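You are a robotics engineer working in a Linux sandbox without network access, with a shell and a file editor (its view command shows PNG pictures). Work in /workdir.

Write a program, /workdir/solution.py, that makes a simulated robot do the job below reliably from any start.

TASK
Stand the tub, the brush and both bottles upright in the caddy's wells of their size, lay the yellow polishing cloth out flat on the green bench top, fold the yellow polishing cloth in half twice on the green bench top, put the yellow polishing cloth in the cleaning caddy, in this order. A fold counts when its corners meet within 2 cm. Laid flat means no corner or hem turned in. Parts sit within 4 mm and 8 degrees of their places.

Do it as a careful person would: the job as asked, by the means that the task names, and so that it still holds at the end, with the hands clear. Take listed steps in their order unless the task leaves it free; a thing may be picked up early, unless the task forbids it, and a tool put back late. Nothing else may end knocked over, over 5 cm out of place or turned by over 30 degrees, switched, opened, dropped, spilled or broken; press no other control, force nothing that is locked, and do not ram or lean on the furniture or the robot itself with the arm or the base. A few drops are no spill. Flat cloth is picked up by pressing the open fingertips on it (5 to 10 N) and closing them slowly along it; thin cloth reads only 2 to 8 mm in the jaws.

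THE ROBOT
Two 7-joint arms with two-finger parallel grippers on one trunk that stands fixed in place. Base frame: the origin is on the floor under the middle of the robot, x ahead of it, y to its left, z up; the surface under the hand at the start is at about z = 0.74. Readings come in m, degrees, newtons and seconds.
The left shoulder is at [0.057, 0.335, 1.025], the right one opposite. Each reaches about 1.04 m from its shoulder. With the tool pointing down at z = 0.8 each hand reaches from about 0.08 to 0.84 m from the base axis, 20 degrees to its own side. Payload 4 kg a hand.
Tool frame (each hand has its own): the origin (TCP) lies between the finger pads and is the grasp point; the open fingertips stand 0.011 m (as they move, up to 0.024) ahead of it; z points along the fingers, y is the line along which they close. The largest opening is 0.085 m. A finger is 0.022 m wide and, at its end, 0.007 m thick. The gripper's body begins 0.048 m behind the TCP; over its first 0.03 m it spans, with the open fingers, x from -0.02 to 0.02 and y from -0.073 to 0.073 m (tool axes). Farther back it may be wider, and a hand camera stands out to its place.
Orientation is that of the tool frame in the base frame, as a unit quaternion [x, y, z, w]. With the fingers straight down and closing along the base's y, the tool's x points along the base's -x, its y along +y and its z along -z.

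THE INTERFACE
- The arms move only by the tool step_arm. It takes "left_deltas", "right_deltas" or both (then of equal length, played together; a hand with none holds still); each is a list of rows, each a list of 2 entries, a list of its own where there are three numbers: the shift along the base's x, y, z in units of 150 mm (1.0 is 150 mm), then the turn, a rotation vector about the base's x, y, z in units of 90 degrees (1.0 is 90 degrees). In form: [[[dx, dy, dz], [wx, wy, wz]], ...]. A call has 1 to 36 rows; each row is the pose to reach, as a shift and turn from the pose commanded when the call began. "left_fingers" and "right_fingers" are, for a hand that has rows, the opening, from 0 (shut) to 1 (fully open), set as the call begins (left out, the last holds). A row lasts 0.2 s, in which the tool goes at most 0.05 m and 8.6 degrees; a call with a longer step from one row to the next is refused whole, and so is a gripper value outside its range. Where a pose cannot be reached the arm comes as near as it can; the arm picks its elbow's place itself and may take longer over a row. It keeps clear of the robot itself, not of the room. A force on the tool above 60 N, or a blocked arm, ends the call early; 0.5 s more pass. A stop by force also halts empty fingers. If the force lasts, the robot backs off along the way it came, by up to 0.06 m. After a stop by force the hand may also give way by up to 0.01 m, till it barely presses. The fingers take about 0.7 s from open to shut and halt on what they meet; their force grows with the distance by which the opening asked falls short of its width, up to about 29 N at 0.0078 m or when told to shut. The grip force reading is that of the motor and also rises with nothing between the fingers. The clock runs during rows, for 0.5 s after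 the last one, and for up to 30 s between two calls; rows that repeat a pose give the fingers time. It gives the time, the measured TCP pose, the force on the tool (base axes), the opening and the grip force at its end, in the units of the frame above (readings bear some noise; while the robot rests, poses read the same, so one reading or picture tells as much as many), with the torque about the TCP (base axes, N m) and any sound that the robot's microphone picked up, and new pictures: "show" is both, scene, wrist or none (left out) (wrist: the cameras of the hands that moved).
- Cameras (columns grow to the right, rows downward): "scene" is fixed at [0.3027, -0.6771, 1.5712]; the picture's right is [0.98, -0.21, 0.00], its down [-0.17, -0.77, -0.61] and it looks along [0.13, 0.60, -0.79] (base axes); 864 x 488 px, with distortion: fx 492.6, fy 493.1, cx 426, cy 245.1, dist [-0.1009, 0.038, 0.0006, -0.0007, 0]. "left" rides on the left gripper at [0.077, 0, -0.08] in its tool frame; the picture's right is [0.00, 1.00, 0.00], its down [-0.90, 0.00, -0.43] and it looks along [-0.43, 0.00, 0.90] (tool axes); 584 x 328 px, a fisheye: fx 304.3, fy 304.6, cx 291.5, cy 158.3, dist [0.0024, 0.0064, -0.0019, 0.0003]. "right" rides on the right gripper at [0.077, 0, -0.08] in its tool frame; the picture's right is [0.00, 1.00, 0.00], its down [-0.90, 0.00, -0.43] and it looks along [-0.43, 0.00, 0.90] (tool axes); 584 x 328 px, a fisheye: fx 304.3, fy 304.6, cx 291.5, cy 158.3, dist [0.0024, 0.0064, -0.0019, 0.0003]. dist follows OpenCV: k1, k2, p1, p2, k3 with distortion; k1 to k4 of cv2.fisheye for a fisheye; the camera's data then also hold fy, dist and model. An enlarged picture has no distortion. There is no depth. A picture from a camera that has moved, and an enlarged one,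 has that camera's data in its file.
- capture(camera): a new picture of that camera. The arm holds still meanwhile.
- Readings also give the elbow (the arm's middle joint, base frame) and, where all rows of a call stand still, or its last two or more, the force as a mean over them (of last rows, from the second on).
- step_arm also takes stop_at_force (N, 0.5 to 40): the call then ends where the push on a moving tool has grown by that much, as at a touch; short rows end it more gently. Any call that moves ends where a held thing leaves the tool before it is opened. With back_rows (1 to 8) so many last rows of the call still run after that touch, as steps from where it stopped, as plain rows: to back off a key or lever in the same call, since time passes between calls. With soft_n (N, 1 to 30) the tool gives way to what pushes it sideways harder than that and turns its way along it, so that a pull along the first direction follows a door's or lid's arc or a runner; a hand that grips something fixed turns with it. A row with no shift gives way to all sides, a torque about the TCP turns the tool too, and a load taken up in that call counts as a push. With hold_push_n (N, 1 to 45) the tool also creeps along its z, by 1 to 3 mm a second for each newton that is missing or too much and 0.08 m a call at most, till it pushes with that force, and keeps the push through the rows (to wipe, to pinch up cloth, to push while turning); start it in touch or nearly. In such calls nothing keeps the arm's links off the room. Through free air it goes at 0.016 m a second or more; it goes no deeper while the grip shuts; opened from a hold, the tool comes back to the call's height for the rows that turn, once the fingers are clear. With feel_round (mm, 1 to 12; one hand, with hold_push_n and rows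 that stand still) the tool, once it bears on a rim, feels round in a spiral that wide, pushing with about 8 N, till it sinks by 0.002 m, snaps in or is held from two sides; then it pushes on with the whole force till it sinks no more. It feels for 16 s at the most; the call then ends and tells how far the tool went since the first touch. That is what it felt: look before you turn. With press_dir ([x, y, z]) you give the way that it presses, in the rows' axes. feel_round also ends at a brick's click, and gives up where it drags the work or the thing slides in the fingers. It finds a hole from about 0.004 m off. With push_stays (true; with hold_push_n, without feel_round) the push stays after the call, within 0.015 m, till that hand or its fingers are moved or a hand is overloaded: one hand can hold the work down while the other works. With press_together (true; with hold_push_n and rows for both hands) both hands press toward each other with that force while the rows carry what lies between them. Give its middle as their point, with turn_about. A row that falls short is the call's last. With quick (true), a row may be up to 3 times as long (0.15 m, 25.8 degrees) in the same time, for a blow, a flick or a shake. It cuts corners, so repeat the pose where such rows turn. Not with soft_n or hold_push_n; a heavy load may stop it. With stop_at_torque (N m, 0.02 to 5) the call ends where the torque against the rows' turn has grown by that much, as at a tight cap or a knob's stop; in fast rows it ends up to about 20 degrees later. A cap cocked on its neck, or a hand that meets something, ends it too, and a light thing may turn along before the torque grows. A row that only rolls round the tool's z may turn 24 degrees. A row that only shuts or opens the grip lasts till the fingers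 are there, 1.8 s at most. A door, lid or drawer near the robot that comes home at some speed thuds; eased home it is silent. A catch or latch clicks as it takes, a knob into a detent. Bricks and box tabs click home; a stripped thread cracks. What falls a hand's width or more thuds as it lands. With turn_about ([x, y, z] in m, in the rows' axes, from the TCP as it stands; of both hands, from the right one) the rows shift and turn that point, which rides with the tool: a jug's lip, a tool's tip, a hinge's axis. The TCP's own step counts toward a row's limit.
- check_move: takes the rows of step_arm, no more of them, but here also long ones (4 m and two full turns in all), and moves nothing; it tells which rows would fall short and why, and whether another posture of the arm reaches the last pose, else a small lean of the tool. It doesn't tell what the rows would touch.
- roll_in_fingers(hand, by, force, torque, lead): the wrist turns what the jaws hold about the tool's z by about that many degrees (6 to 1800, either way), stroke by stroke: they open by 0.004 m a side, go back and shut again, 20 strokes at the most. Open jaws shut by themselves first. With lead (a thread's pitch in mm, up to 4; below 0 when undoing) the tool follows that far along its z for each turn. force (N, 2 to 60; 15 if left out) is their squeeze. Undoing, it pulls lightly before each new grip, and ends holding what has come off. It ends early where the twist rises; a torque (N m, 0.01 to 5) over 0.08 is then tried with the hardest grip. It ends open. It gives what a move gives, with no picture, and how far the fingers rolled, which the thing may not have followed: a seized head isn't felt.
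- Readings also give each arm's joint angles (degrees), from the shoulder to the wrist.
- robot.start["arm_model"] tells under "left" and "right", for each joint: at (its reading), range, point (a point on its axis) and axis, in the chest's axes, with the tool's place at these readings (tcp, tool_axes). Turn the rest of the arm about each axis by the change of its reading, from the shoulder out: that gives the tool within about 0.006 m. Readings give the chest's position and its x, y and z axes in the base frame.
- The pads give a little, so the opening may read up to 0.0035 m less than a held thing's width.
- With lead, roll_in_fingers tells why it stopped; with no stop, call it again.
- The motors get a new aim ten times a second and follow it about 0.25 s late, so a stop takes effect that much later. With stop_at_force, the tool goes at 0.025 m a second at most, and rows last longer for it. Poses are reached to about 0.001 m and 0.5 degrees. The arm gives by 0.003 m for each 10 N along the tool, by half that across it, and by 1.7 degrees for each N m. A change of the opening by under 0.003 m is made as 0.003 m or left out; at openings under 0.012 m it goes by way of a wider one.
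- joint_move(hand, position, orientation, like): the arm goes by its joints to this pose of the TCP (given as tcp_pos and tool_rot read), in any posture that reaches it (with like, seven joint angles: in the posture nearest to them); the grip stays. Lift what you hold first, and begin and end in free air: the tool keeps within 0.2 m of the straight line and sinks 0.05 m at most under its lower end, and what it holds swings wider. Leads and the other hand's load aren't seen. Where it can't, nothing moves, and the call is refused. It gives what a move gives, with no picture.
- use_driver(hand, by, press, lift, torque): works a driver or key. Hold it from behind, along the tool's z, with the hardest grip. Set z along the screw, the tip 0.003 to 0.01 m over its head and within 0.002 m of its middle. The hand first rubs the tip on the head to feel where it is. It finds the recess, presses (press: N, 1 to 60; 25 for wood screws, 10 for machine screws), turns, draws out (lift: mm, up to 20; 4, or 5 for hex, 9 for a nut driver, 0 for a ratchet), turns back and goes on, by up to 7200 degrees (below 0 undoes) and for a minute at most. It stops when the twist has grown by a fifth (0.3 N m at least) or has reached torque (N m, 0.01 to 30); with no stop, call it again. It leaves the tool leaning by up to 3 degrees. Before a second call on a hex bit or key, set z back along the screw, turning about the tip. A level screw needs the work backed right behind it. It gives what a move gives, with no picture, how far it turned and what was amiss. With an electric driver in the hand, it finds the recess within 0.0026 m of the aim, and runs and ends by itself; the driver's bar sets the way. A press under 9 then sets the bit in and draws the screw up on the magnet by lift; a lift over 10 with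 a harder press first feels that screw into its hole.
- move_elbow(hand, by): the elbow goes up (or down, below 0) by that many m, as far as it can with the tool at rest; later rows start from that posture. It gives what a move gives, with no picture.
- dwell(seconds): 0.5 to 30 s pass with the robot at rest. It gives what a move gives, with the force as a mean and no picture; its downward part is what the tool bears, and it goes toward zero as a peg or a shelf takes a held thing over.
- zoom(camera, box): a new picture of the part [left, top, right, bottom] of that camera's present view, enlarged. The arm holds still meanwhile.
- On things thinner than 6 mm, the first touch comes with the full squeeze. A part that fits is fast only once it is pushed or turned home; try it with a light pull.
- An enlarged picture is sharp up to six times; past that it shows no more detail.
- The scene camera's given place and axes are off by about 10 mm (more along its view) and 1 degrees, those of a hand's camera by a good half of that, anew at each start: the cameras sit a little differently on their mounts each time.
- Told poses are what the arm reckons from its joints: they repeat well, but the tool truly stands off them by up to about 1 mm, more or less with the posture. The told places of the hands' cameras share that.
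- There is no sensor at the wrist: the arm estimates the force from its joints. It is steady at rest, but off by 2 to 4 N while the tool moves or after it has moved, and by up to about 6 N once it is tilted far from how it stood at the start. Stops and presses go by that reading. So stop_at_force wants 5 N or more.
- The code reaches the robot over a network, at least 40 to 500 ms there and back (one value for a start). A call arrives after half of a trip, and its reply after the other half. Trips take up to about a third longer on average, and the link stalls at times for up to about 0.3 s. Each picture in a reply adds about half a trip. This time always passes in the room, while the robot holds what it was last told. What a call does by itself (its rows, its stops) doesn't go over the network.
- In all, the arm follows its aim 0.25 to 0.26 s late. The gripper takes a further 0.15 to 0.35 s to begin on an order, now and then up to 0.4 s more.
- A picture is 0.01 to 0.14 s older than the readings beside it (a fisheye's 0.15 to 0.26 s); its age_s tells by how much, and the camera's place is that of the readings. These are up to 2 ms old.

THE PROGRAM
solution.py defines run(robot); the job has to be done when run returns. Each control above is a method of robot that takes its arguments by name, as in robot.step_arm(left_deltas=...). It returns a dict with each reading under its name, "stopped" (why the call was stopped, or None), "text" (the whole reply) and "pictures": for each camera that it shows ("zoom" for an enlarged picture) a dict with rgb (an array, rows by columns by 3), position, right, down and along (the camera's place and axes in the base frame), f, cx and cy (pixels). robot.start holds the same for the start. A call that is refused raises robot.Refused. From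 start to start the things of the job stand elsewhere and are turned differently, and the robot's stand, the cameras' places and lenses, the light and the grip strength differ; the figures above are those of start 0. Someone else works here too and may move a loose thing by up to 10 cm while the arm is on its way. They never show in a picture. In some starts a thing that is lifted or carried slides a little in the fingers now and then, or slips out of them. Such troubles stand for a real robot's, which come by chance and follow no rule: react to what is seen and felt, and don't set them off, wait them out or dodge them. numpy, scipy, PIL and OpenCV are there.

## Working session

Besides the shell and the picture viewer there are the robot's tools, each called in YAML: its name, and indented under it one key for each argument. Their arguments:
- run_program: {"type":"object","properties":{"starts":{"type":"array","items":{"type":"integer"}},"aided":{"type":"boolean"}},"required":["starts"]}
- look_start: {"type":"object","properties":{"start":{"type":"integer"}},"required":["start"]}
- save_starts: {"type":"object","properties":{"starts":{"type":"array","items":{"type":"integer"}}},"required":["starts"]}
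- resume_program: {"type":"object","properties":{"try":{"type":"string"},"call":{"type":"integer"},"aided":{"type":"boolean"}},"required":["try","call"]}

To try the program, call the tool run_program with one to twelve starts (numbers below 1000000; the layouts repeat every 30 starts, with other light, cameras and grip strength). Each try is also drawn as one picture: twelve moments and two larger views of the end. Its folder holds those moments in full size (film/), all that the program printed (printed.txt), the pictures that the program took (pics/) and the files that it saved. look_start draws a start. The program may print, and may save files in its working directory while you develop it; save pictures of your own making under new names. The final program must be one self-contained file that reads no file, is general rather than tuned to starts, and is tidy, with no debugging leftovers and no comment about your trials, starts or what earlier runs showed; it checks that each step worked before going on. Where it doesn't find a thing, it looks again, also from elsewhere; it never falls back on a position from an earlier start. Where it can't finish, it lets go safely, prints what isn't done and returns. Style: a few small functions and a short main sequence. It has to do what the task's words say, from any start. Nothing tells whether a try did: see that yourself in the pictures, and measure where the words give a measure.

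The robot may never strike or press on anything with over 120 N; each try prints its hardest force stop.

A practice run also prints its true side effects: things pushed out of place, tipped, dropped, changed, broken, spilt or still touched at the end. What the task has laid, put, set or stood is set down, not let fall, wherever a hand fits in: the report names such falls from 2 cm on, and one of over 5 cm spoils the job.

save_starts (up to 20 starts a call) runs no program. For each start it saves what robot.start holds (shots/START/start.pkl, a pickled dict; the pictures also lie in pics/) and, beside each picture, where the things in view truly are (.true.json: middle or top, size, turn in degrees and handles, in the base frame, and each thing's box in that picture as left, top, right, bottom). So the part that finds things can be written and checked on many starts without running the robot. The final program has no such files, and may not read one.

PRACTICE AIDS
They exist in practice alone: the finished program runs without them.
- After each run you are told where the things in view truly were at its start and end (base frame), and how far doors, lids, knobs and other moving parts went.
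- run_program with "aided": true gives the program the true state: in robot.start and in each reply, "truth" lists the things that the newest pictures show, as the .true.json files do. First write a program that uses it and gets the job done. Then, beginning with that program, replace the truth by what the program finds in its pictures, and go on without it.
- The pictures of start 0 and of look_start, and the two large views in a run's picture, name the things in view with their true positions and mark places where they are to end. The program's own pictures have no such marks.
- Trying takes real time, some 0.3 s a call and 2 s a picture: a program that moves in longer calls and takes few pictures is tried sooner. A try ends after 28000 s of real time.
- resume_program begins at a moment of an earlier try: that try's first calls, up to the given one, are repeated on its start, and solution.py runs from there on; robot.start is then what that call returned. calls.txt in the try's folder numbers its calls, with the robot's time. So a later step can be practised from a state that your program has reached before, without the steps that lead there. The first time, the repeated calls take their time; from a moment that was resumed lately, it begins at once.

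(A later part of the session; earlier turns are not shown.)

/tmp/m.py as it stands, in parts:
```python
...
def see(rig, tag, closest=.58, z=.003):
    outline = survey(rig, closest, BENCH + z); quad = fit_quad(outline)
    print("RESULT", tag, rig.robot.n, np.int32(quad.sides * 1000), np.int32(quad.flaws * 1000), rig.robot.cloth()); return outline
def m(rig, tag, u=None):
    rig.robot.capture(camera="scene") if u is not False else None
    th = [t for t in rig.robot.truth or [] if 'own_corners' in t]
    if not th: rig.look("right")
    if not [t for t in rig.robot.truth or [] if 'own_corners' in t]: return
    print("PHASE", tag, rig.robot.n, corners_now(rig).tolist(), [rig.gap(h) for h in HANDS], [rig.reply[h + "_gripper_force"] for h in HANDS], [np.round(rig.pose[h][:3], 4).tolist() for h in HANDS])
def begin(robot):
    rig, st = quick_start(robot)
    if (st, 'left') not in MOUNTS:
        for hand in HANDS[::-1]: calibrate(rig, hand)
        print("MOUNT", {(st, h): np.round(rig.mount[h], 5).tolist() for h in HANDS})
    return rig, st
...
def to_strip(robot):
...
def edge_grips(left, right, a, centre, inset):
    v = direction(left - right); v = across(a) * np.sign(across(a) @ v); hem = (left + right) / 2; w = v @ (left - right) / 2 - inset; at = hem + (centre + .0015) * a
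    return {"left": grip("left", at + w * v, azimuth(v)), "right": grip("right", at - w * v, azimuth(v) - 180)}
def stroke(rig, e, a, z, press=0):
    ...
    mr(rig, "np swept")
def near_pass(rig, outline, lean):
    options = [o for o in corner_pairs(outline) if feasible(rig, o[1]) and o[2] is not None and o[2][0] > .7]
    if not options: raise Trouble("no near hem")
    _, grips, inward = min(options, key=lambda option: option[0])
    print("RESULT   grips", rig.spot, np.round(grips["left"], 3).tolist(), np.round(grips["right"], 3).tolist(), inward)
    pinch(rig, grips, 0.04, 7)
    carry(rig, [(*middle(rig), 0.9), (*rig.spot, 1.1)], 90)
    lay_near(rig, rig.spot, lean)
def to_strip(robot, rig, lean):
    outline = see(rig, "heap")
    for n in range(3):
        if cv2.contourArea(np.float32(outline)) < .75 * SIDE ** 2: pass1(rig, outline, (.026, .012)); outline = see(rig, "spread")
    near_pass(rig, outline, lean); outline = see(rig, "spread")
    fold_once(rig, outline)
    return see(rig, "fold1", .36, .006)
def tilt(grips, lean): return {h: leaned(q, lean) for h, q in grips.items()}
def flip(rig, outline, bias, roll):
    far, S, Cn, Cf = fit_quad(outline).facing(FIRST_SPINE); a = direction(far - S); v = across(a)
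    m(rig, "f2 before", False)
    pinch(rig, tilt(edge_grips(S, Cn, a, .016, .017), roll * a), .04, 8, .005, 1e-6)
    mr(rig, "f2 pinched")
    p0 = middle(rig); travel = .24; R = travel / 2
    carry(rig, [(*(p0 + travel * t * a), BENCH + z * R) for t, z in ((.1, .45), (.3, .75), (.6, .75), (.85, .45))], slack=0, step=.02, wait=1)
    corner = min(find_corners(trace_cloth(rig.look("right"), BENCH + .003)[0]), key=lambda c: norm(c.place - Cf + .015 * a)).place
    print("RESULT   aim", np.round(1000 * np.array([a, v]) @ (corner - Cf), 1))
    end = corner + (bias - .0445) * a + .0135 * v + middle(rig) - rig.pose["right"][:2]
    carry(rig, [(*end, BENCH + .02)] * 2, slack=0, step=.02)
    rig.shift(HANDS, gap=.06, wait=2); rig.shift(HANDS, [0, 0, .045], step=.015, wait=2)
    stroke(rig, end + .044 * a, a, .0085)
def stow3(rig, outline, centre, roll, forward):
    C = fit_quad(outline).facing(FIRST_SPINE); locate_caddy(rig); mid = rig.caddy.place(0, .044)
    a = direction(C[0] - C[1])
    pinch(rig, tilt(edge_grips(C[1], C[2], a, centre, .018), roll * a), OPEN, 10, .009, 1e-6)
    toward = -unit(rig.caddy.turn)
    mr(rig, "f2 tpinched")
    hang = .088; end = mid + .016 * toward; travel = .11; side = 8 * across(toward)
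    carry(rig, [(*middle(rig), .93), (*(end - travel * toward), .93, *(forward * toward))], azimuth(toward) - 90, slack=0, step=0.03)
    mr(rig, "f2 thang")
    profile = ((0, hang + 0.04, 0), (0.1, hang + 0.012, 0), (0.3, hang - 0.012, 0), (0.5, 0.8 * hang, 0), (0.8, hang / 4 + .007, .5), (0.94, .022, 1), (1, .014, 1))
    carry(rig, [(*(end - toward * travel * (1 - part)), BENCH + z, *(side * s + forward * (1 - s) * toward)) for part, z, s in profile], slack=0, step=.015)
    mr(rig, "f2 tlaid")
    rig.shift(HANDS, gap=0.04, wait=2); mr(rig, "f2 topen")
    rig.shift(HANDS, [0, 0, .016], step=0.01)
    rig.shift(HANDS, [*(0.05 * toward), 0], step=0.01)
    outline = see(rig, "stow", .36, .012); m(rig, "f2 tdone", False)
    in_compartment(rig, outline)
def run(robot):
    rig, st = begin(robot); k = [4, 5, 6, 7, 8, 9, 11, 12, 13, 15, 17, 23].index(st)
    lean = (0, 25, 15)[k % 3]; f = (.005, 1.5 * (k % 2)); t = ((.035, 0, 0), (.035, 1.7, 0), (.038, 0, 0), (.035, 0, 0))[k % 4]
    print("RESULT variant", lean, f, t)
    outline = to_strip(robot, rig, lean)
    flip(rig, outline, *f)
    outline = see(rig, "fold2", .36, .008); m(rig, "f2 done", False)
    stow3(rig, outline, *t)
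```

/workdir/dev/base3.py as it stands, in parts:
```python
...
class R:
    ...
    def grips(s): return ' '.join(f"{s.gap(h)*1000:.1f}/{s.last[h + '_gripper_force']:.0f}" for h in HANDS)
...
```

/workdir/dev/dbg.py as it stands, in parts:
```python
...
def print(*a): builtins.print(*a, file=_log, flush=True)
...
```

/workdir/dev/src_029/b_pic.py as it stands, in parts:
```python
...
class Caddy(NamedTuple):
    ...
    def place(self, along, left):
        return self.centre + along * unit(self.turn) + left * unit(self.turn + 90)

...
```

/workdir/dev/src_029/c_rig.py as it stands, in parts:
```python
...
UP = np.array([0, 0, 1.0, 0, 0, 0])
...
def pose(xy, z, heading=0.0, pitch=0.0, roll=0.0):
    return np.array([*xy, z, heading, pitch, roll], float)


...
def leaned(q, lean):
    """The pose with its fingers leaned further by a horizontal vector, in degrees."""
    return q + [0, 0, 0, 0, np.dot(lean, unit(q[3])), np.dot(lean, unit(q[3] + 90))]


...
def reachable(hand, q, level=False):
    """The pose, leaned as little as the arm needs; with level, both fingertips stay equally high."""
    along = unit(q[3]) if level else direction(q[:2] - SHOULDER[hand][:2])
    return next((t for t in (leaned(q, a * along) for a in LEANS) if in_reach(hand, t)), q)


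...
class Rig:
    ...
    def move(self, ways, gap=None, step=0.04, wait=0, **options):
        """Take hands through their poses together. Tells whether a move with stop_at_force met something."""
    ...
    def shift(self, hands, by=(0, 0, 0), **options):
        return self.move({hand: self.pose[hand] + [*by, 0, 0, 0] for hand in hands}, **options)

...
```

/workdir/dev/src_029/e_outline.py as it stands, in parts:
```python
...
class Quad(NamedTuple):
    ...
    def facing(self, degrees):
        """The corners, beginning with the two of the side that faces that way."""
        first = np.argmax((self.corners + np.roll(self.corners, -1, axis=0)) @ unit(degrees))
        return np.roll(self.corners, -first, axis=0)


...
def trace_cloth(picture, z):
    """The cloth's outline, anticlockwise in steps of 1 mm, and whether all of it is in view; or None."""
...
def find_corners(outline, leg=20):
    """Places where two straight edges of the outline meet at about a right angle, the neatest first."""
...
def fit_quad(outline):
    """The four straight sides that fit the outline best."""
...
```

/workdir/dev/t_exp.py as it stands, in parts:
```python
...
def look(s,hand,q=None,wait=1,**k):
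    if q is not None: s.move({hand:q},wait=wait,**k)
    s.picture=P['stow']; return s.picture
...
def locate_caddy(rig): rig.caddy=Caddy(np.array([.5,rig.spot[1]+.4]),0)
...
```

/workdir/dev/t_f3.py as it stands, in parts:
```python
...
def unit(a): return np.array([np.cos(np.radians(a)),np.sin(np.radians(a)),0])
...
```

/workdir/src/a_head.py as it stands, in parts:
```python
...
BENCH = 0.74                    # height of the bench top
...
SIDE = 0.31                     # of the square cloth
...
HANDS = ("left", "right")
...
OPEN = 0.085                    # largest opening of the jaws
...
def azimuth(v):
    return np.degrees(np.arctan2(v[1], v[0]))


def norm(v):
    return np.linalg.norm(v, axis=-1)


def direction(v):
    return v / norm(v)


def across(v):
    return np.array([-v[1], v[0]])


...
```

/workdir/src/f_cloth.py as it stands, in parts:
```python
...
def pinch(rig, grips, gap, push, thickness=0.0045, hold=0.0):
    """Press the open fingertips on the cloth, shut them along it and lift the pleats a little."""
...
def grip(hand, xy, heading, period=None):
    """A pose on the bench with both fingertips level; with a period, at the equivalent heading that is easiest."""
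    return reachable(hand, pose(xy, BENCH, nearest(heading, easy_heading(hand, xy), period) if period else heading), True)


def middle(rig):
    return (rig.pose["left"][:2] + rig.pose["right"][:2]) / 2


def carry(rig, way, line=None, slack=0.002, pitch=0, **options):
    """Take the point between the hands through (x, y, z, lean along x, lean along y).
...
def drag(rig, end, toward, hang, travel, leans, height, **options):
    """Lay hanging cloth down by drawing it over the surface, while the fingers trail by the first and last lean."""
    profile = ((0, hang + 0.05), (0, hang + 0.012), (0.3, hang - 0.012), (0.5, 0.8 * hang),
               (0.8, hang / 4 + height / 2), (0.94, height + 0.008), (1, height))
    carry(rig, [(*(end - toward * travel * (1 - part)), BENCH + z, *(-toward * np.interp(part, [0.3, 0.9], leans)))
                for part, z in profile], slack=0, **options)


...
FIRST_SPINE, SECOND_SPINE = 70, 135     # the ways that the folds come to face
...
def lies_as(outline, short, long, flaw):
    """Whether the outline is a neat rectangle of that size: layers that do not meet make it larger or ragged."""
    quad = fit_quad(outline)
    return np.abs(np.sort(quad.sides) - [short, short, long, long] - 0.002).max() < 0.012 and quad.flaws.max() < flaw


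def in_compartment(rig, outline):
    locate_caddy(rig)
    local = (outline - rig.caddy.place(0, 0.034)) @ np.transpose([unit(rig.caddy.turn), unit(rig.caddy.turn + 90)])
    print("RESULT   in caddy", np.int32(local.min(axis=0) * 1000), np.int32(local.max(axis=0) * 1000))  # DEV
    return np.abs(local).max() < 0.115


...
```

```bash
cd /workdir; python3 dev/t_fl.py 038 | cut -c1-130
```

```text
== 4 ['0 (0.005, 0.0) (0.035, 0, 0)'] []
   before  a [   2   -2 -319 -315] v [ 0  0 -1  1] z [1 3 2 1] max 321
   pinched a [ -13  -17 -299 -329] v [2 2 0 4] z [ 1  3 12  1] max 316 hand -299 g10.1/33 2.4/15
   done    a [ -10  -13  -17 -142] v [ -1  -1   1 133] z [ 1  4 18 15] max 188
   tpinched a [ -48  -54  -57 -136] v [ -1  -1  -1 131] z [ 1  4 13 39] max 163 hand -123 g8.0/22 6.6/15
   thang   a [ 94  76  64 -26] v [-76 -81 -79  45] z [ 94 112 124 214] max 171 hand 0 g7.3/20 6.6/15
   tlaid   a [ 85  79  76 -14] v [-74 -80 -79  47] z [ 5  9 18 43] max 160
   topen   a [ 87  81  79 -30] v [-73 -79 -77  42] z [ 5  9 17 37] max 167
   tdone   a [ 84  76  74 -55] v [-74 -79 -78  39] z [ 5 10 17 17] max 179
== 5 ['25 (0.005, 1.5) (0.035, 1.7, 0)'] []
   before  a [   2   -2 -319 -315] v [-3  3  2 -2] z [1 1 1 1] max 320
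   pinched a [ -13  -17 -303 -301] v [1 6 4 0] z [ 1  1  6 14] max 289 hand -300 g4.8/43 7.3/40
   done    a [-13 -16 -17 -15] v [-3  3  7  5] z [ 2  1 14 15] max 16
== 6 ['15 (0.005, 0.0) (0.038, 0, 0)'] []
   before  a [   2   -2 -319 -315] v [-2  2  0  0] z [2 1 1 3] max 321
   pinched a [ -13  -14 -326 -295] v [-5 -1  5  0] z [ 1  1  1 12] max 313 hand -296 g6.4/15 2.6/20
   done    a [ -9 -10 -99 -15] v [-10  -5  47  -8] z [ 2  1  7 16] max 106
   tpinched a [ -33  -33 -111  -38] v [ 1  5 48  4] z [ 2  1 32 17] max 95 hand -113 g8.0/20 11.5/17
   thang   a [ 98  98 -21  89] v [-65 -60 -38 -62] z [ 92  92 211 101] max 121 hand 0 g8.0/20 7.7/9
   tlaid   a [95 92  5 89] v [-67 -61 -36 -68] z [ 7  5 34 21] max 98
   topen   a [102  97   5  96] v [-64 -59 -36 -66] z [ 7  5 32 21] max 104
   tdone   a [102  97  13  96] v [-64 -59 -33 -66] z [ 7  5 46 20] max 101
== 7 ['0 (0.005, 1.5) (0.035, 0, 0)'] []
   before  a [   3   -3 -317 -315] v [-3  3  3 -3] z [1 1 6 4] max 319
   pinched a [ -14  -18 -308 -303] v [-6  0  2 -4] z [ 1  1  4 24] max 293 hand -298 g6.7/11 10.8/32
   done    a [-13 -17   8  20] v [ -5   1 -13 -17] z [2 1 8 5] max 41
   tpinched a [-45 -49 -27 -12] v [ -6  -1 -18 -19] z [2 1 9 4] max 40 hand -117 g10.8/28 7.2/29
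   thang   a [ 81  81  90 110] v [-72 -67 -86 -82] z [108 108  99  79] max 33 hand 0 g10.1/26 7.2/29
   tlaid   a [ 78  74  94 110] v [-79 -75 -88 -84] z [ 6  5 15  8] max 37
   topen   a [ 80  76  97 113] v [-80 -76 -89 -85] z [ 6  5 15  8] max 38
   tdone   a [ 80  76  97 113] v [-80 -76 -89 -85] z [ 6  5 15  8] max 38
== 8 ['25 (0.005, 0.0) (0.035, 0, 0)'] []
   before  a [   2   -2 -319 -314] v [-2  2  1 -1] z [1 1 1 1] max 321
   pinched a [ -15  -19 -299 -299] v [-10  -7   0  -1] z [ 1  1  9 14] max 284 hand -298 g5.2/18 4.0/39
   done    a [ -9 -12 -12 -10] v [-10  -5 -12 -14] z [ 2  1 14 13] max 15
   tpinched a [-39 -41 -51 -42] v [ -8  -5 -12 -11] z [ 2  1 14 17] max 18 hand -131 g12.0/35 6.8/7
   thang   a [94 94 65 84] v [-67 -55 -78 -75] z [ 96  96 125 106] max 48 hand 0 g12.0/34 6.8/7
   tlaid   a [95 70 79 91] v [-70 -65 -79 -73] z [ 5  5 18 22] max 28
   topen   a [100  75  89  97] v [-68 -63 -76 -71] z [ 5  5 15 19] max 27
   tdone   a [99 74 88 97] v [-68 -63 -76 -72] z [ 5  5 15 19] max 28
== 9 ['15 (0.005, 1.5) (0.035, 1.7, 0)'] []
   before  a [   3   -3 -319 -315] v [-3  3  2 -2] z [1 1 1 1] max 322
   pinched a [ -15  -20 -299 -299] v [-15 -10   2  -4] z [ 1  1  9 14] max 284 hand -299 g11.1/35 3.7/35
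   done    a [ -7 -13 -16 -13] v [-16 -11 -10 -15] z [ 3  1 14 16] max 15
   tpinched a [-37 -44 -55 -43] v [-14  -9 -13 -12] z [ 2  1 12 17] max 20 hand -131 g8.1/21 8.5/28
   thang   a [ 93 103  61  85] v [-84 -58 -75 -70] z [ 95  85 127 103] max 60 hand 0 g7.0/18 8.1/27
   tlaid   a [70 76 71 87] v [-87 -66 -76 -72] z [ 5  5 19 18] max 26
   topen   a [86 89 84 97] v [-82 -60 -70 -65] z [ 5  5 13 21] max 25
   tdone   a [86 89 84 97] v [-82 -60 -70 -65] z [ 5  5 13 21] max 25
== 11 ['0 (0.005, 0.0) (0.038, 0, 0)'] []
   before  a [   0    0 -317 -315] v [-1  1  1 -1] z [1 1 1 1] max 317
   pinched a [ -18  -18 -307 -307] v [-4 -2  3 -1] z [ 1  1  8 22] max 289 hand -302 g6.5/13 10.8/23
   done    a [-19 -17 -25 -18] v [-6 -3  0 -3] z [ 2  1 13 13] max 14
   tpinched a [-56 -52 -73 -58] v [-10  -8 -11  -9] z [ 5  1 14 17] max 25 hand -134 g10.0/21 6.7/19
   thang   a [84 93 57 72] v [-75 -65 -80 -78] z [105  96 132 117] max 52 hand 0 g9.6/20 6.7/18
   tlaid   a [80 27 63 79] v [-81 -21 -85 -83] z [ 5  5 11  9] max 81
   topen   a [92 33 77 91] v [-76 -21 -80 -78] z [ 5  5 11  9] max 81
   tdone   a [92 33 78 92] v [-75 -21 -80 -78] z [ 5  5 12  9] max 82
== 12 ['25 (0.005, 1.5) (0.035, 0, 0)'] []
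   before  a [   2   -2 -319 -316] v [-2  2  2 -2] z [1 1 1 1] max 321
   pinched a [ -14  -17 -298 -298] v [-5 -1  5 -2] z [ 2  1  7 10] max 284 hand -298 g6.7/25 3.5/6
   done    a [-10 -15 -19 -12] v [-5 -1  3 -3] z [ 3  1 14 12] max 15
   tpinched a [-39 -44 -53 -41] v [4 6 3 5] z [ 3  1 15 13] max 18 hand -134 g8.5/28 11.5/27
   thang   a [100  97  77  95] v [-56 -60 -66 -60] z [ 89  92 112  94] max 28 hand 0 g8.0/29 11.5/28
   tlaid   a [96 88 80 96] v [-65 -63 -70 -65] z [ 6  5 18 19] max 20
   topen   a [98 89 82 98] v [-64 -63 -70 -65] z [ 6  5 19 18] max 21
   tdone   a [99 90 83 98] v [-64 -63 -69 -64] z [ 6  5 19 18] max 21
== 13 ['15 (0.005, 0.0) (0.035, 0, 0)'] []
   before  a [   2   -2 -319 -315] v [-3  3  1 -1] z [1 1 1 1] max 320
   pinched a [ -18  -21 -302 -301] v [-10  -5   1  -4] z [ 1  1 10 16] max 284 hand -301 g4.9/23 4.9/23
   done    a [-12 -15 -15 -17] v [-12  -6 -14 -18] z [ 2  1 15 13] max 17
   tpinched a [-55 -59 -59 -60] v [-21 -14 -24 -27] z [ 2  1 13 12] max 16 hand -131 g10.5/19 6.6/12
   thang   a [83 88 70 71] v [-83 -72 -94 -95] z [106 101 119 118] max 42 hand 0 g8.0/22 6.6/12
   tlaid   a [78 78 74 72] v [-90 -77 -93 -96] z [ 5  5 17 16] max 22
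   topen   a [84 84 81 79] v [-88 -74 -91 -93] z [ 5  5 17 15] max 22
   tdone   a [84 84 81 80] v [-87 -74 -91 -93] z [ 5  5 16 15] max 21
== 15 ['0 (0.005, 1.5) (0.035, 1.7, 0)'] []
   before  a [   3   -3 -317 -314] v [-3  3  1 -1] z [1 1 1 1] max 319
   pinched a [ -15  -18 -298 -299] v [-11  -6   2  -2] z [ 1  1 10 17] max 285 hand -298 g7.0/14 4.8/22
   done    a [-12 -15 -19 -16] v [-13  -6 -13 -17] z [ 2  1 15 14] max 16
   tpinched a [-42 -45 -57 -47] v [-16  -9 -19 -20] z [ 2  1 13 14] max 20 hand -133 g11.1/21 8.1/23
   thang   a [96 95 69 87] v [-72 -66 -82 -76] z [ 94  95 121 103] max 37 hand 0 g11.1/22 8.1/23
   tlaid   a [95 90 75 90] v [-78 -73 -85 -83] z [ 7  5 17 18] max 23
   topen   a [98 93 79 93] v [-79 -74 -87 -84] z [ 7  5 16 18] max 22
   tdone   a [98 93 79 93] v [-79 -74 -87 -84] z [ 7  5 15 18] max 22
== 17 ['25 (0.005, 0.0) (0.038, 0, 0)'] []
   before  a [   3   -3 -317 -313] v [-4  4  2 -2] z [3 3 5 3] max 320
   pinched a [ -11  -16 -297 -297] v [ 1  6  3 -2] z [ 4  3 10 16] max 286 hand -297 g3.9/40 3.9/40
   done    a [-10 -15  -8  -5] v [0 7 4 1] z [ 2  1 13 14] max 17
   tpinched a [-29 -33 -40 -28] v [11 15  6 13] z [ 3  1 11 16] max 16 hand -123 g6.7/33 10.9/38
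   thang   a [102  99  80  95] v [-55 -57 -65 -63] z [ 88  91 110  95] max 25 hand 0 g6.7/33 10.9/38
   tlaid   a [95 89 81 92] v [-63 -60 -73 -66] z [ 6  5 19 22] max 22
   topen   a [96 90 82 93] v [-63 -59 -73 -66] z [ 6  5 19 21] max 22
   tdone   a [96 90 83 93] v [-63 -59 -73 -66] z [ 6  5 19 21] max 21
== 23 ['15 (0.005, 1.5) (0.035, 0, 0)'] []
   before  a [   3   -3 -320 -315] v [-2  2  2 -2] z [1 1 4 3] max 323
   pinched a [ -13  -17 -305 -307] v [-3  1  1  0] z [ 2  1 17 20] max 294 hand -302 g7.3/43 9.1/43
   done    a [-13 -17 -12 -10] v [-3  1 -1 -6] z [ 3  1 10 10] max 13
   tpinched a [-56 -61 -56 -54] v [-2  0 -3 -4] z [ 3  1 12 11] max 12 hand -133 g12.3/43 8.4/44
   thang   a [83 80 77 82] v [-69 -70 -73 -67] z [106 109 112 107] max 29 hand 0 g9.5/40 8.0/43
   tlaid   a [77 45 78 79] v [-77 -76 -79 -80] z [5 5 9 7] max 34
   topen   a [78 45 79 80] v [-77 -76 -78 -79] z [5 5 8 7] max 35
   tdone   a [78 45 79 80] v [-77 -76 -78 -79] z [5 5 9 7] max 35
```

```bash
cd /workdir; python3 dev/t_fl.py 036 't' | cut -c1-130 | head -70; grep -n "def " dev/e23.py; sed -n '/def stow2/,/^def run/p' dev/e23.py; tail -8 dev/e23.py
```

```text
== 4 ["(0.04, 0.02, 0.004, 0.008) ('spine', 0.085, 0.035)"] []
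   swept   a [-15 -17 -16 -12] v [-14  -8   1  -3] z [ 2  1 16 15] max 20
   tbefore a [-15 -17 -16 -12] v [-14  -8   1  -3] z [ 2  1 16 15] max 20
   tpinched a [-40 -42 -52 -40] v [-8 -4  3  4] z [ 2  1 18 20] max 23 hand -126 g8.0/30 12.3/31
   thang   a [99 98 75 94] v [-77 -72 -72 -64] z [141 142 165 146] max 32 hand 0 g8.0/28 11.9/31
   tlaid   a [96 91 79 91] v [-76 -75 -74 -70] z [ 9  5 21 26] max 21
   topen   a [103  98  87 101] v [-72 -71 -71 -66] z [ 7  5 18 20] max 19
   tdone   a [83 79 67 82] v [-83 -82 -80 -76] z [ 7  5 18 19] max 19
== 5 ["(0.04, 0.02, 1e-06, 0.007) ('flip', 0.05, 0.021)"] []
   swept   a [2 2 5 8] v [-11  -2   7   1] z [ 1  1 14 14] max 22
   tbefore a [2 2 5 8] v [-11  -2   7   1] z [ 1  1 14 14] max 22
   tpinched a [-13  14 -15 -12] v [-10  -2   5   0] z [ 6  2 28 27] max 39 hand -22 g5.9/30 7.9/13
   thang   a [  7 240 -16 -13] v [-80 -93 -69 -74] z [234   1 257 254] max 257 hand 0 g5.9/29 7.7/13
   tlaid   a [  2 176   1   3] v [-83 -94 -64 -70] z [26  1 44 44] max 183
   topen   a [-12 176 -28 -23] v [-86 -94 -67 -68] z [16  1 29 33] max 208
   tdone   a [-48 186 -65 -65] v [-81 -72 -73 -70] z [18  1  5  8] max 251
== 6 ["(0.046, 0.02, 0.004, 0.007) ('plain', 0.066, 0.029)"] []
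   swept   a [52 50 47 60] v [ 3 10 20 25] z [ 2  1 27 16] max 30
   tbefore a [52 50 47 60] v [ 3 10 20 25] z [ 2  1 27 16] max 30
   tpinched a [35 60 31 37] v [11 22 22 15] z [ 9  6 39  6] max 43 hand 9 g6.4/14 12.2/17
== 7 ["(0.04, 0.02, 0.0055, 0.0065) ('spine', 0.06, 0.026)"] []
   swept   a [ 3 -2 -2  1] v [-8 -2 -2 -5] z [ 2  1 14 13] max 14
   tbefore a [ 3 -2 -2  1] v [-8 -2 -2 -5] z [ 2  1 14 13] max 14
   tpinched a [-23 -27 -33 -26] v [-9 -4 -5 -4] z [ 2  1 13 15] max 15 hand -124 g4.8/17 7.2/16
   thang   a [111 110  90 105] v [-69 -61 -71 -71] z [127 128 148 133] max 44 hand 0 g3.1/33 6.7/16
   tlaid   a [106  98  94 106] v [-84 -86 -73 -70] z [ 5  5 18 22] max 24
   topen   a [110 102  99 111] v [-84 -85 -72 -69] z [ 5  5 18 21] max 24
   tdone   a [109 101  92 109] v [-81 -82 -71 -66] z [ 5  5 17 21] max 24
== 8 ["(0.04, 0.02, 0.004, 0.008) ('plain', 0.05, 0.021)"] []
   swept   a [-12 -16 -17 -16] v [ 0  5  7 -1] z [ 2  1 14 15] max 15
   tbefore a [-12 -16 -17 -16] v [ 0  5  7 -1] z [ 2  1 14 15] max 15
   tpinched a [ 10   5 -37 -37] v [ 1  8 11  5] z [ 1  1 31 29] max 57 hand -35 g3.6/39 6.4/10
== 9 ["(0.04, 0.02, 1e-06, 0.007) ('flip', 0.058, 0.025)"] []
   swept   a [12  7  8  7] v [-4  2  8  0] z [ 3  1 17 17] max 18
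   tbefore a [12  7  8  7] v [-4  2  8  0] z [ 3  1 17 17] max 18
   tpinched a [ -3  20 -13 -10] v [-1  3  9  4] z [ 2  1 39 34] max 50 hand -15 g5.6/4 12.9/30
   thang   a [239 239 -28 -23] v [-105  -92  -71  -75] z [  1   1 268 263] max 271 hand 0 g5.2/4 12.9/31
   tlaid   a [190 179   0   6] v [-103  -92  -63  -68] z [ 1  1 54 51] max 201
   topen   a [190 179 -14  -7] v [-103  -92  -68  -72] z [ 1  1 29 30] max 208
   tdone   a [207 189 -70 -70] v [-79 -81 -67 -59] z [ 1  1  5 12] max 277
== 11 ["(0.046, 0.02, 0.004, 0.007) ('spine', 0.085, 0.035)"] []
   swept   a [-11 -13 -35 -33] v [ 1  5  5 -1] z [ 2  1 14 15] max 27
   tbefore a [-11 -13 -35 -33] v [ 1  5  5 -1] z [ 2  1 14 15] max 27
   tpinched a [-49 -51 -74 -71] v [-3  0 -3 -5] z [ 2  1 14 14] max 27 hand -142 g12.0/20 13.2/22
   thang   a [95 96 57 71] v [-69 -63 -63 -59] z [144 143 182 168] max 49 hand 0 g12.0/20 13.2/22
   tlaid   a [94 86 64 72] v [-76 -76 -80 -79] z [ 9  5 19 19] max 31
   topen   a [95 87 66 74] v [-75 -75 -78 -77] z [10  5 17 19] max 29
   tdone   a [95 87 66 74] v [-75 -75 -79 -77] z [10  5 17 19] max 30
== 12 ["(0.04, 0.02, 0.0055, 0.0065) ('flip', 0.05, 0.021)"] []
   swept   a [ 6  2 -3  1] v [1 5 3 1] z [ 3  1 17 15] max 16
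   tbefore a [ 6  2 -3  1] v [1 5 3 1] z [ 3  1 17 15] max 16
   tpinched a [ 18  13 -20 -19] v [10  8  3 11] z [ 2  1 38 25] max 52 hand -20 g4.7/29 2.7/29
   thang   a [ 87 139 -25 -14] v [ 82  73 -79 -68] z [153 101 265 254] max 230 hand 0 g4.7/29 2.7/28
   tlaid   a [ 95 128   0   1] v [ 83  70 -70 -63] z [14  5 53 39] max 195
   topen   a [114 144 -60 -31] v [ 80  71 -63 -70] z [6 5 5 8] max 243
   tdone   a [ 52  93 -65 -58] v [ 89  80 -81 -82] z [16  9  5  7] max 225
== 13 ["(0.04, 0.02, 0.004, 0.008) ('plain', 0.058, 0.025)"] []
   swept   a [-17 -20 -19 -15] v [-11  -6   3  -2] z [ 2  1 15 14] max 19
   tbefore a [-17 -20 -19 -15] v [-11  -6   3  -2] z [ 2  1 15 14] max 19
   tpinched a [-40 -11 -43 -40] v [-10  -9   5   8] z [12  1 30 32] max 45 hand -43 g5.6/16 4.9/22
== 15 ["(0.04, 0.02, 1e-06, 0.007) ('spine', 0.06, 0.026)"] []
   swept   a [ -9 -10  -3  -1] v [-8 -2  3  0] z [ 2  1 15 15] max 17
   tbefore a [ -9 -10  -3  -1] v [-8 -2  3  0] z [ 2  1 15 15] max 17
   tpinched a [-26 -28 -45 -24] v [-7 -1 -7 -1] z [ 2  1 16 16] max 23 hand -127 g7.0/14 5.9/16
   thang   a [115 125  92 107] v [-70 -56 -82 -66] z [125 115 148 133] max 49 hand 0 g7.0/14 5.9/15
   tlaid   a [105 116  90 107] v [-82 -67 -86 -79] z [ 5  5 18 19] max 34
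   topen   a [110 120 103 112] v [-81 -66 -83 -78] z [ 6  5 18 19] max 27
   tdone   a [108 118 100 110] v [-82 -67 -83 -78] z [ 5  5 19 19] max 27
== 17 ["(0.046, 0.02, 0.004, 0.007) ('flip', 0.044, 0.018)"] []
   swept   a [  8   5 -10 -10] v [ 1  5  8 -3] z [ 3  2 15 15] max 23
1:def side(rig, xy, v):
4:def edge_pinch(rig, left, right, a, G, centre, push, thick, hold, inset=.017):
7:def stroke(rig, e, a, z, floor=0):
9:    def at(hand, d, z):
13:def flip(rig, outline, G, h, hold, zs):
27:def stow2(rig, outline, a, kind, G, centre, lean=0):
49:def run(robot):
def stow2(rig, outline, a, kind, G, centre, lean=0):
    C = fit_quad(outline).facing(FIRST_SPINE); locate_caddy(rig); mid = rig.caddy.place(0, .04)
    m(rig, "f2 tbefore")
    a = direction(C[0] - C[1])
    if kind == "spine": edge_pinch(rig, C[1], C[2], a, G, centre, 10, .009, 1e-6, .0195); toward = -unit(rig.caddy.turn); line = azimuth(toward) - 90; pleat = centre + G / 2 - .005
    else:
        edge_pinch(rig, C[0], C[3], -a, G, centre, 10, .008, 1e-6, .0195); pleat = G - .01
        toward = -unit(rig.caddy.turn) if kind == "flip" else unit(rig.caddy.turn + 90); line = azimuth(toward) + (-90 if kind == "flip" else 90)
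    m(rig, "f2 tpinched")
    hang = .158 - pleat; end = mid + (hang - .079) * toward + (.005 if kind == "spine" else 0) * toward; travel = hang + .04
    carry(rig, [(*middle(rig), .98), (*(end - travel * toward), .98, *(-lean * toward))], line, step=0.03)
    m(rig, "f2 thang")
    drag(rig, end, toward, hang + .004, travel, (lean, 0), .024 if kind == "flip" else .014, pitch=8 * (kind != "plain"), step=0.015)
    m(rig, "f2 tlaid")
    if kind == "flip":
        rig.shift(HANDS, gap=.06, wait=2); rig.shift(HANDS, [0, 0, .045], step=.015, wait=2); m(rig, "f2 topen")
        stroke(rig, mid + .075 * toward, toward, .009, .004)
    else:
        rig.shift(HANDS, gap=0.04, wait=2); m(rig, "f2 topen")
        rig.shift(HANDS, [*(0.04 * toward), .004 if kind == "spine" else -.001], step=0.01)
    outline = see(rig, "stow", .36, .012); m(rig, "f2 tdone", False)
    in_compartment(rig, outline)
def run(robot):
    rig, st, outline = to_strip(robot); k = [4, 5, 6, 7, 8, 9, 11, 12, 13, 15, 17, 23].index(st)
    f = ((.04, .02, .004, .008), (.04, .02, 1e-6, .007), (.046, .02, .004, .007), (.04, .02, .0055, .0065))[k % 4]
    t = (("spine", .085, .035), ("flip", .05, .021), ("plain", .066, .029), ("spine", .06, .026), ("plain", .05, .021), ("flip", .058, .025),
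         ("spine", .085, .035), ("flip", .05, .021), ("plain", .058, .025), ("spine", .06, .026), ("flip", .044, .018), ("spine", .075, .033))[k]
    print("RESULT variant", f, t)
    e, a = flip(rig, outline, *f)
    outline = see(rig, "fold2", .36, .008); m(rig, "f2 done", False)
    stow2(rig, outline, a, *t)
```

```bash
cd /workdir; python3 - <<'E'
s=open('dev/e25.py').read()
head=s[:s.index('def stroke')]
body='''def stroke(rig, e, a, z):
    v = direction(rig.pose["left"][:2] - rig.pose["right"][:2]); ends = {"left": e + .06 * v, "right": e - .06 * v}; head = {h: rig.pose[h][3] for h in HANDS}
    def at(hand, d, z):
        q = grip(hand, ends[hand] + d * a, head[hand]); return q + (z + .011 * abs(np.sin(np.radians(q[4])))) * UP
    rig.move({hand: [at(hand, -.055, .045)] for hand in HANDS}, gap=0, wait=2)
    rig.move({hand: [at(hand, d, h) for d, h in ((-.045, .013), (-.018, z + .002), (.0, z), (.004, z), (.008, z + .004), (.008, .05))] for hand in HANDS}, step=.008)
def mr(rig, tag):
    rig.look("right"); m(rig, tag, False)
def lay_near(rig, centre, lean):
    toward = np.array([-1, 0]); end = centre + toward * (SIDE / 2 - 0.012); low = .0055 + .02 * np.sin(np.radians(lean))
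    drag(rig, end, toward, .28, abs(end[0] - np.clip(end[0] + 0.4, 0.22, 0.74)), (30, -lean), 0.022)
    def slide(by, z): rig.move({hand: reachable(hand, leaned(pose(rig.pose[hand][:2] + by, z, rig.pose[hand][3]), lean * toward), True) for hand in HANDS}, step=0.01)
    slide(-0.004 * toward, BENCH + low)
    rig.shift(HANDS, gap=0.04, wait=1)
    rig.shift(HANDS, [0, 0, .04], step=.015)
'''
mid=s[s.index('def near_pass'):s.index('def flip')]
rest='''def flip(rig, outline, bias, roll):
    far, S, Cn, Cf = fit_quad(outline).facing(FIRST_SPINE); a = direction(far - S); v = across(a)
    m(rig, "f2 before", False)
    pinch(rig, tilt(edge_grips(S, Cn, a, .016, .017), roll * a), .04, 8, .005, 1e-6)
    mr(rig, "f2 pinched")
    p0 = middle(rig); travel = .24; R = travel / 2
    carry(rig, [(*(p0 + travel * t * a), BENCH + z * R) for t, z in ((.1, .45), (.3, .75), (.6, .75), (.85, .45))], slack=0, step=.02, wait=1)
    corner = min(find_corners(trace_cloth(rig.look("right"), BENCH + .003)[0]), key=lambda c: norm(c.place - Cf + .015 * a)).place
    print("RESULT   aim", np.round(1000 * np.array([a, v]) @ (corner - Cf), 1))
    end = corner + (bias - .0445) * a + .0135 * v + middle(rig) - rig.pose["right"][:2]
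    carry(rig, [(*end, BENCH + .02)] * 2, slack=0, step=.02)
    rig.shift(HANDS, gap=.06, wait=2); rig.shift(HANDS, [0, 0, .045], step=.015, wait=2)
    stroke(rig, end + .044 * a, a, .0085)
def pinch3(rig, grips, gap, push, thickness, approach):
    open_rise = 0.013 * (gap / OPEN) ** 2.6
    down = {hand: q + (thickness - open_rise + 0.011 * abs(np.sin(np.radians(q[4])))) * UP for hand, q in grips.items()}
    off = np.r_[approach, 0, 0, 0, 0]
    rig.move({hand: [q + off + 0.16 * UP, q + off + 0.02 * UP, q + off + .003 * UP] for hand, q in down.items()}, gap=gap, step=0.045)
    rig.move(down, step=.008)
    rig.shift(grips, hold_push_n=push, press_dir=[0, 0, -1], wait=3)
    mr(rig, "f2 hpress")
    rig.shift(grips, hold_push_n=push, press_dir=[0, 0, -1], gap=1e-6)
    with suppress(Trouble): rig.shift(grips, [0, 0, 0.012])
def hem_transfer(rig, outline, G, centre, roll, slope):
    C = fit_quad(outline).facing(FIRST_SPINE); a = direction(C[0] - C[1])
    pinch3(rig, tilt(edge_grips(C[0], C[3], -a, centre, .018), -roll * a), G, 10, .009, -slope * a)
    mr(rig, "f2 tpinched")
    hang = .158 - (centre + G / 2 - .007); end = middle(rig); travel = hang + .04; toward = a
    with suppress(Trouble): carry(rig, [(*middle(rig), BENCH + .06), (*(end - .06 * a), BENCH + hang), (*(end - travel * toward), BENCH + hang + .05)], slack=0, step=0.03)
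    mr(rig, "f2 thang")
    drag(rig, end, toward, hang + .004, travel, (0, -15), .014, step=.015)
    mr(rig, "f2 tlaid")
    rig.shift(HANDS, gap=0.06, wait=2); mr(rig, "f2 topen")
    rig.shift(HANDS, [0, 0, .05], step=0.015)
    outline = see(rig, "hem", .36, .008); m(rig, "f2 hdone", False)
    return outline
def stow3(rig, outline, centre, roll, forward):
    C = fit_quad(outline).facing(FIRST_SPINE); locate_caddy(rig); mid = rig.caddy.place(0, .044)
    a = direction(C[0] - C[1])
    with suppress(Trouble): pinch(rig, tilt(edge_grips(C[1], C[2], a, centre, .018), roll * a), OPEN, 10, .009, 1e-6)
    toward = -unit(rig.caddy.turn)
    mr(rig, "f2 tpinched")
    hang = .088; end = mid + .02 * toward; travel = .125; side = 8 * across(toward)
    carry(rig, [(*middle(rig), .93), (*(end - travel * toward), .93, *(forward * toward))], azimuth(toward) - 90, slack=0, step=0.03)
    mr(rig, "f2 thang")
    profile = ((0, hang + 0.04, 0), (0.05, hang + 0.016, 0), (0.35, hang - 0.01, 0), (0.55, 0.8 * hang, 0), (0.8, hang / 4 + .007, .5), (0.94, .022, 1), (1, .014, 1))
    carry(rig, [(*(end - toward * travel * (1 - part)), BENCH + z, *(side * s + forward * (1 - s) * toward)) for part, z, s in profile], slack=0, step=.015)
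    mr(rig, "f2 tlaid")
    rig.shift(HANDS, gap=0.04, wait=2)
    rig.shift(HANDS, [0, 0, .016], step=0.01)
    rig.shift(HANDS, [*(0.05 * toward), 0], step=0.01)
    outline = see(rig, "stow", .36, .012); m(rig, "f2 tdone", False)
    in_compartment(rig, outline)
def run(robot):
    rig, st = begin(robot); k = [4, 5, 6, 7, 8, 9, 11, 12, 13, 15, 17, 23].index(st)
    h = ((.085, .035, 3, 0), (.06, .024, 4, 0), (.07, .029, 6, 0), (.085, .05, 0, .022), (.06, .037, 0, .022), (.07, .038, 2, .022))[k % 6]
    print("RESULT variant", h)
    outline = to_strip(robot, rig, 15)
    flip(rig, outline, .005, 1.5)
    outline = see(rig, "fold2", .36, .008); m(rig, "f2 done", False)
    outline = hem_transfer(rig, outline, *h)
    if lies_as(outline, SIDE / 2, SIDE / 2, .02): stow3(rig, outline, .035, 0, 0)
'''
open('dev/e26.py','w').write(head+body+mid+rest)
E
cat dev/common.py dev/e26.py > /tmp/e.py; ST='(4,5,7)' python3 dev/t_exp.py /tmp/e.py 2>&1 | tail -30; cat dev/known.py dev/common.py dev/e26.py > /tmp/m.py; dev/build.sh /tmp/m.py
```

```text
PHASE f2 pinched 0 [[0.0, 0.0, 0.0], [0.0, 0.0, 0.0], [0.0, 0.0, 0.0], [0.0, 0.0, 0.0]] [0.003, 0.003] [0.1, 0.0] [[0.3696, -0.0937, 0.7552], [0.3282, -0.2089, 0.7552]]
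RESULT   aim [-209.   349.7]
PHASE f2 done 0 [[0.0, 0.0, 0.0], [0.0, 0.0, 0.0], [0.0, 0.0, 0.0], [0.0, 0.0, 0.0]] [0.0851, 0.0851] [0.1, 0.0] [[0.45, 0.5, 1.02], [0.4474, -0.235, 1.1977]]
PHASE f2 hpress 0 [[0.0, 0.0, 0.0], [0.0, 0.0, 0.0], [0.0, 0.0, 0.0], [0.0, 0.0, 0.0]] [0.003, 0.003] [0.1, 0.0] [[0.6049, -0.2662, 0.7437], [0.5159, -0.3537, 0.7437]]
PHASE f2 tpinched 0 [[0.0, 0.0, 0.0], [0.0, 0.0, 0.0], [0.0, 0.0, 0.0], [0.0, 0.0, 0.0]] [0.003, 0.003] [0.1, 0.0] [[0.6049, -0.2662, 0.7557], [0.5159, -0.3537, 0.7557]]
PHASE f2 thang 0 [[0.0, 0.0, 0.0], [0.0, 0.0, 0.0], [0.0, 0.0, 0.0], [0.0, 0.0, 0.0]] [0.003, 0.003] [0.1, 0.0] [[0.499, -0.1585, 0.901], [0.41, -0.246, 0.901]]
PHASE f2 tlaid 0 [[0.0, 0.0, 0.0], [0.0, 0.0, 0.0], [0.0, 0.0, 0.0], [0.0, 0.0, 0.0]] [0.003, 0.003] [0.1, 0.0] [[0.6049, -0.2662, 0.754], [0.5159, -0.3537, 0.754]]
PHASE f2 topen 0 [[0.0, 0.0, 0.0], [0.0, 0.0, 0.0], [0.0, 0.0, 0.0], [0.0, 0.0, 0.0]] [0.003, 0.003] [0.1, 0.0] [[0.6049, -0.2662, 0.754], [0.5159, -0.3537, 0.754]]
PHASE f2 hdone 0 [[0.0, 0.0, 0.0], [0.0, 0.0, 0.0], [0.0, 0.0, 0.0], [0.0, 0.0, 0.0]] [0.0851, 0.0851] [0.1, 0.0] [[0.45, 0.5, 1.02], [0.4474, -0.235, 1.1977]]
time 117.49999999999999 {'pinch': np.float64(0.035), 'carry': np.float64(0.049), 'rise': np.float64(0.046), 'flip': np.float64(0.049), 'stroke': np.float64(0.046), 'hem_transfer': np.float64(0.053)}
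RESULT variant (0.085, 0.05, 0, 0.022)
RESULT   grips [ 0.49  -0.235] [0.362, -0.288, 0.74, 7.719, 0.0, 0.0] -90 [0.448, -0.384, 0.74, -42.344, 0.0, 0.0] 0 [0, 0]
RESULT   pinched [0.003, 0.003]
RESULT   span 0.240 {'left': np.float64(-90.00000000000001), 'right': np.float64(-3.552713678800501e-15)} [0.003, 0.003]
RESULT   grips [ 0.49  -0.235] [0.336, -0.094, 0.74, -91.328, 0.0, 0.0] [0.329, -0.376, 0.74, 88.672, 0.0, 0.0] [ 0.9997 -0.0232]
RESULT   pinched [0.003, 0.003]
RESULT   pinched [0.003, 0.003]
RESULT   hanging [0.003, 0.003]
PHASE f2 before 0 [[0.0, 0.0, 0.0], [0.0, 0.0, 0.0], [0.0, 0.0, 0.0], [0.0, 0.0, 0.0]] [0.0852, 0.0852] [0.0, 0.0] [[0.45, 0.5, 1.02], [0.4474, -0.235, 1.1977]]
RESULT   pinched [0.003, 0.003]
PHASE f2 pinched 0 [[0.0, 0.0, 0.0], [0.0, 0.0, 0.0], [0.0, 0.0, 0.0], [0.0, 0.0, 0.0]] [0.003, 0.003] [0.0, 0.0] [[0.3696, -0.0937, 0.7552], [0.3282, -0.2089, 0.7552]]
RESULT   aim [-209.   349.7]
PHASE f2 done 0 [[0.0, 0.0, 0.0], [0.0, 0.0, 0.0], [0.0, 0.0, 0.0], [0.0, 0.0, 0.0]] [0.0852, 0.0852] [0.0, 0.0] [[0.45, 0.5, 1.02], [0.4474, -0.235, 1.1977]]
PHASE f2 hpress 0 [[0.0, 0.0, 0.0], [0.0, 0.0, 0.0], [0.0, 0.0, 0.0], [0.0, 0.0, 0.0]] [0.003, 0.003] [0.0, 0.0] [[0.5867, -0.2476, 0.736], [0.4977, -0.3352, 0.736]]
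PHASE f2 tpinched 0 [[0.0, 0.0, 0.0], [0.0, 0.0, 0.0], [0.0, 0.0, 0.0], [0.0, 0.0, 0.0]] [0.003, 0.003] [0.0, 0.0] [[0.5867, -0.2476, 0.748], [0.4977, -0.3352, 0.748]]
PHASE f2 thang 0 [[0.0, 0.0, 0.0], [0.0, 0.0, 0.0], [0.0, 0.0, 0.0], [0.0, 0.0, 0.0]] [0.003, 0.003] [0.0, 0.0] [[0.5078, -0.1674, 0.8625], [0.4188, -0.255, 0.8625]]
PHASE f2 tlaid 0 [[0.0, 0.0, 0.0], [0.0, 0.0, 0.0], [0.0, 0.0, 0.0], [0.0, 0.0, 0.0]] [0.003, 0.003] [0.0, 0.0] [[0.5867, -0.2476, 0.754], [0.4977, -0.3352, 0.754]]
PHASE f2 topen 0 [[0.0, 0.0, 0.0], [0.0, 0.0, 0.0], [0.0, 0.0, 0.0], [0.0, 0.0, 0.0]] [0.003, 0.003] [0.0, 0.0] [[0.5867, -0.2476, 0.754], [0.4977, -0.3352, 0.754]]
PHASE f2 hdone 0 [[0.0, 0.0, 0.0], [0.0, 0.0, 0.0], [0.0, 0.0, 0.0], [0.0, 0.0, 0.0]] [0.0852, 0.0852] [0.0, 0.0] [[0.45, 0.5, 1.02], [0.4474, -0.235, 1.1977]]
time 116.09999999999998 {'pinch': np.float64(0.035), 'carry': np.float64(0.049), 'rise': np.float64(0.046), 'flip': np.float64(0.049), 'stroke': np.float64(0.046), 'pinch3': np.float64(0.059), 'hem_transfer': np.float64(0.051)}
```

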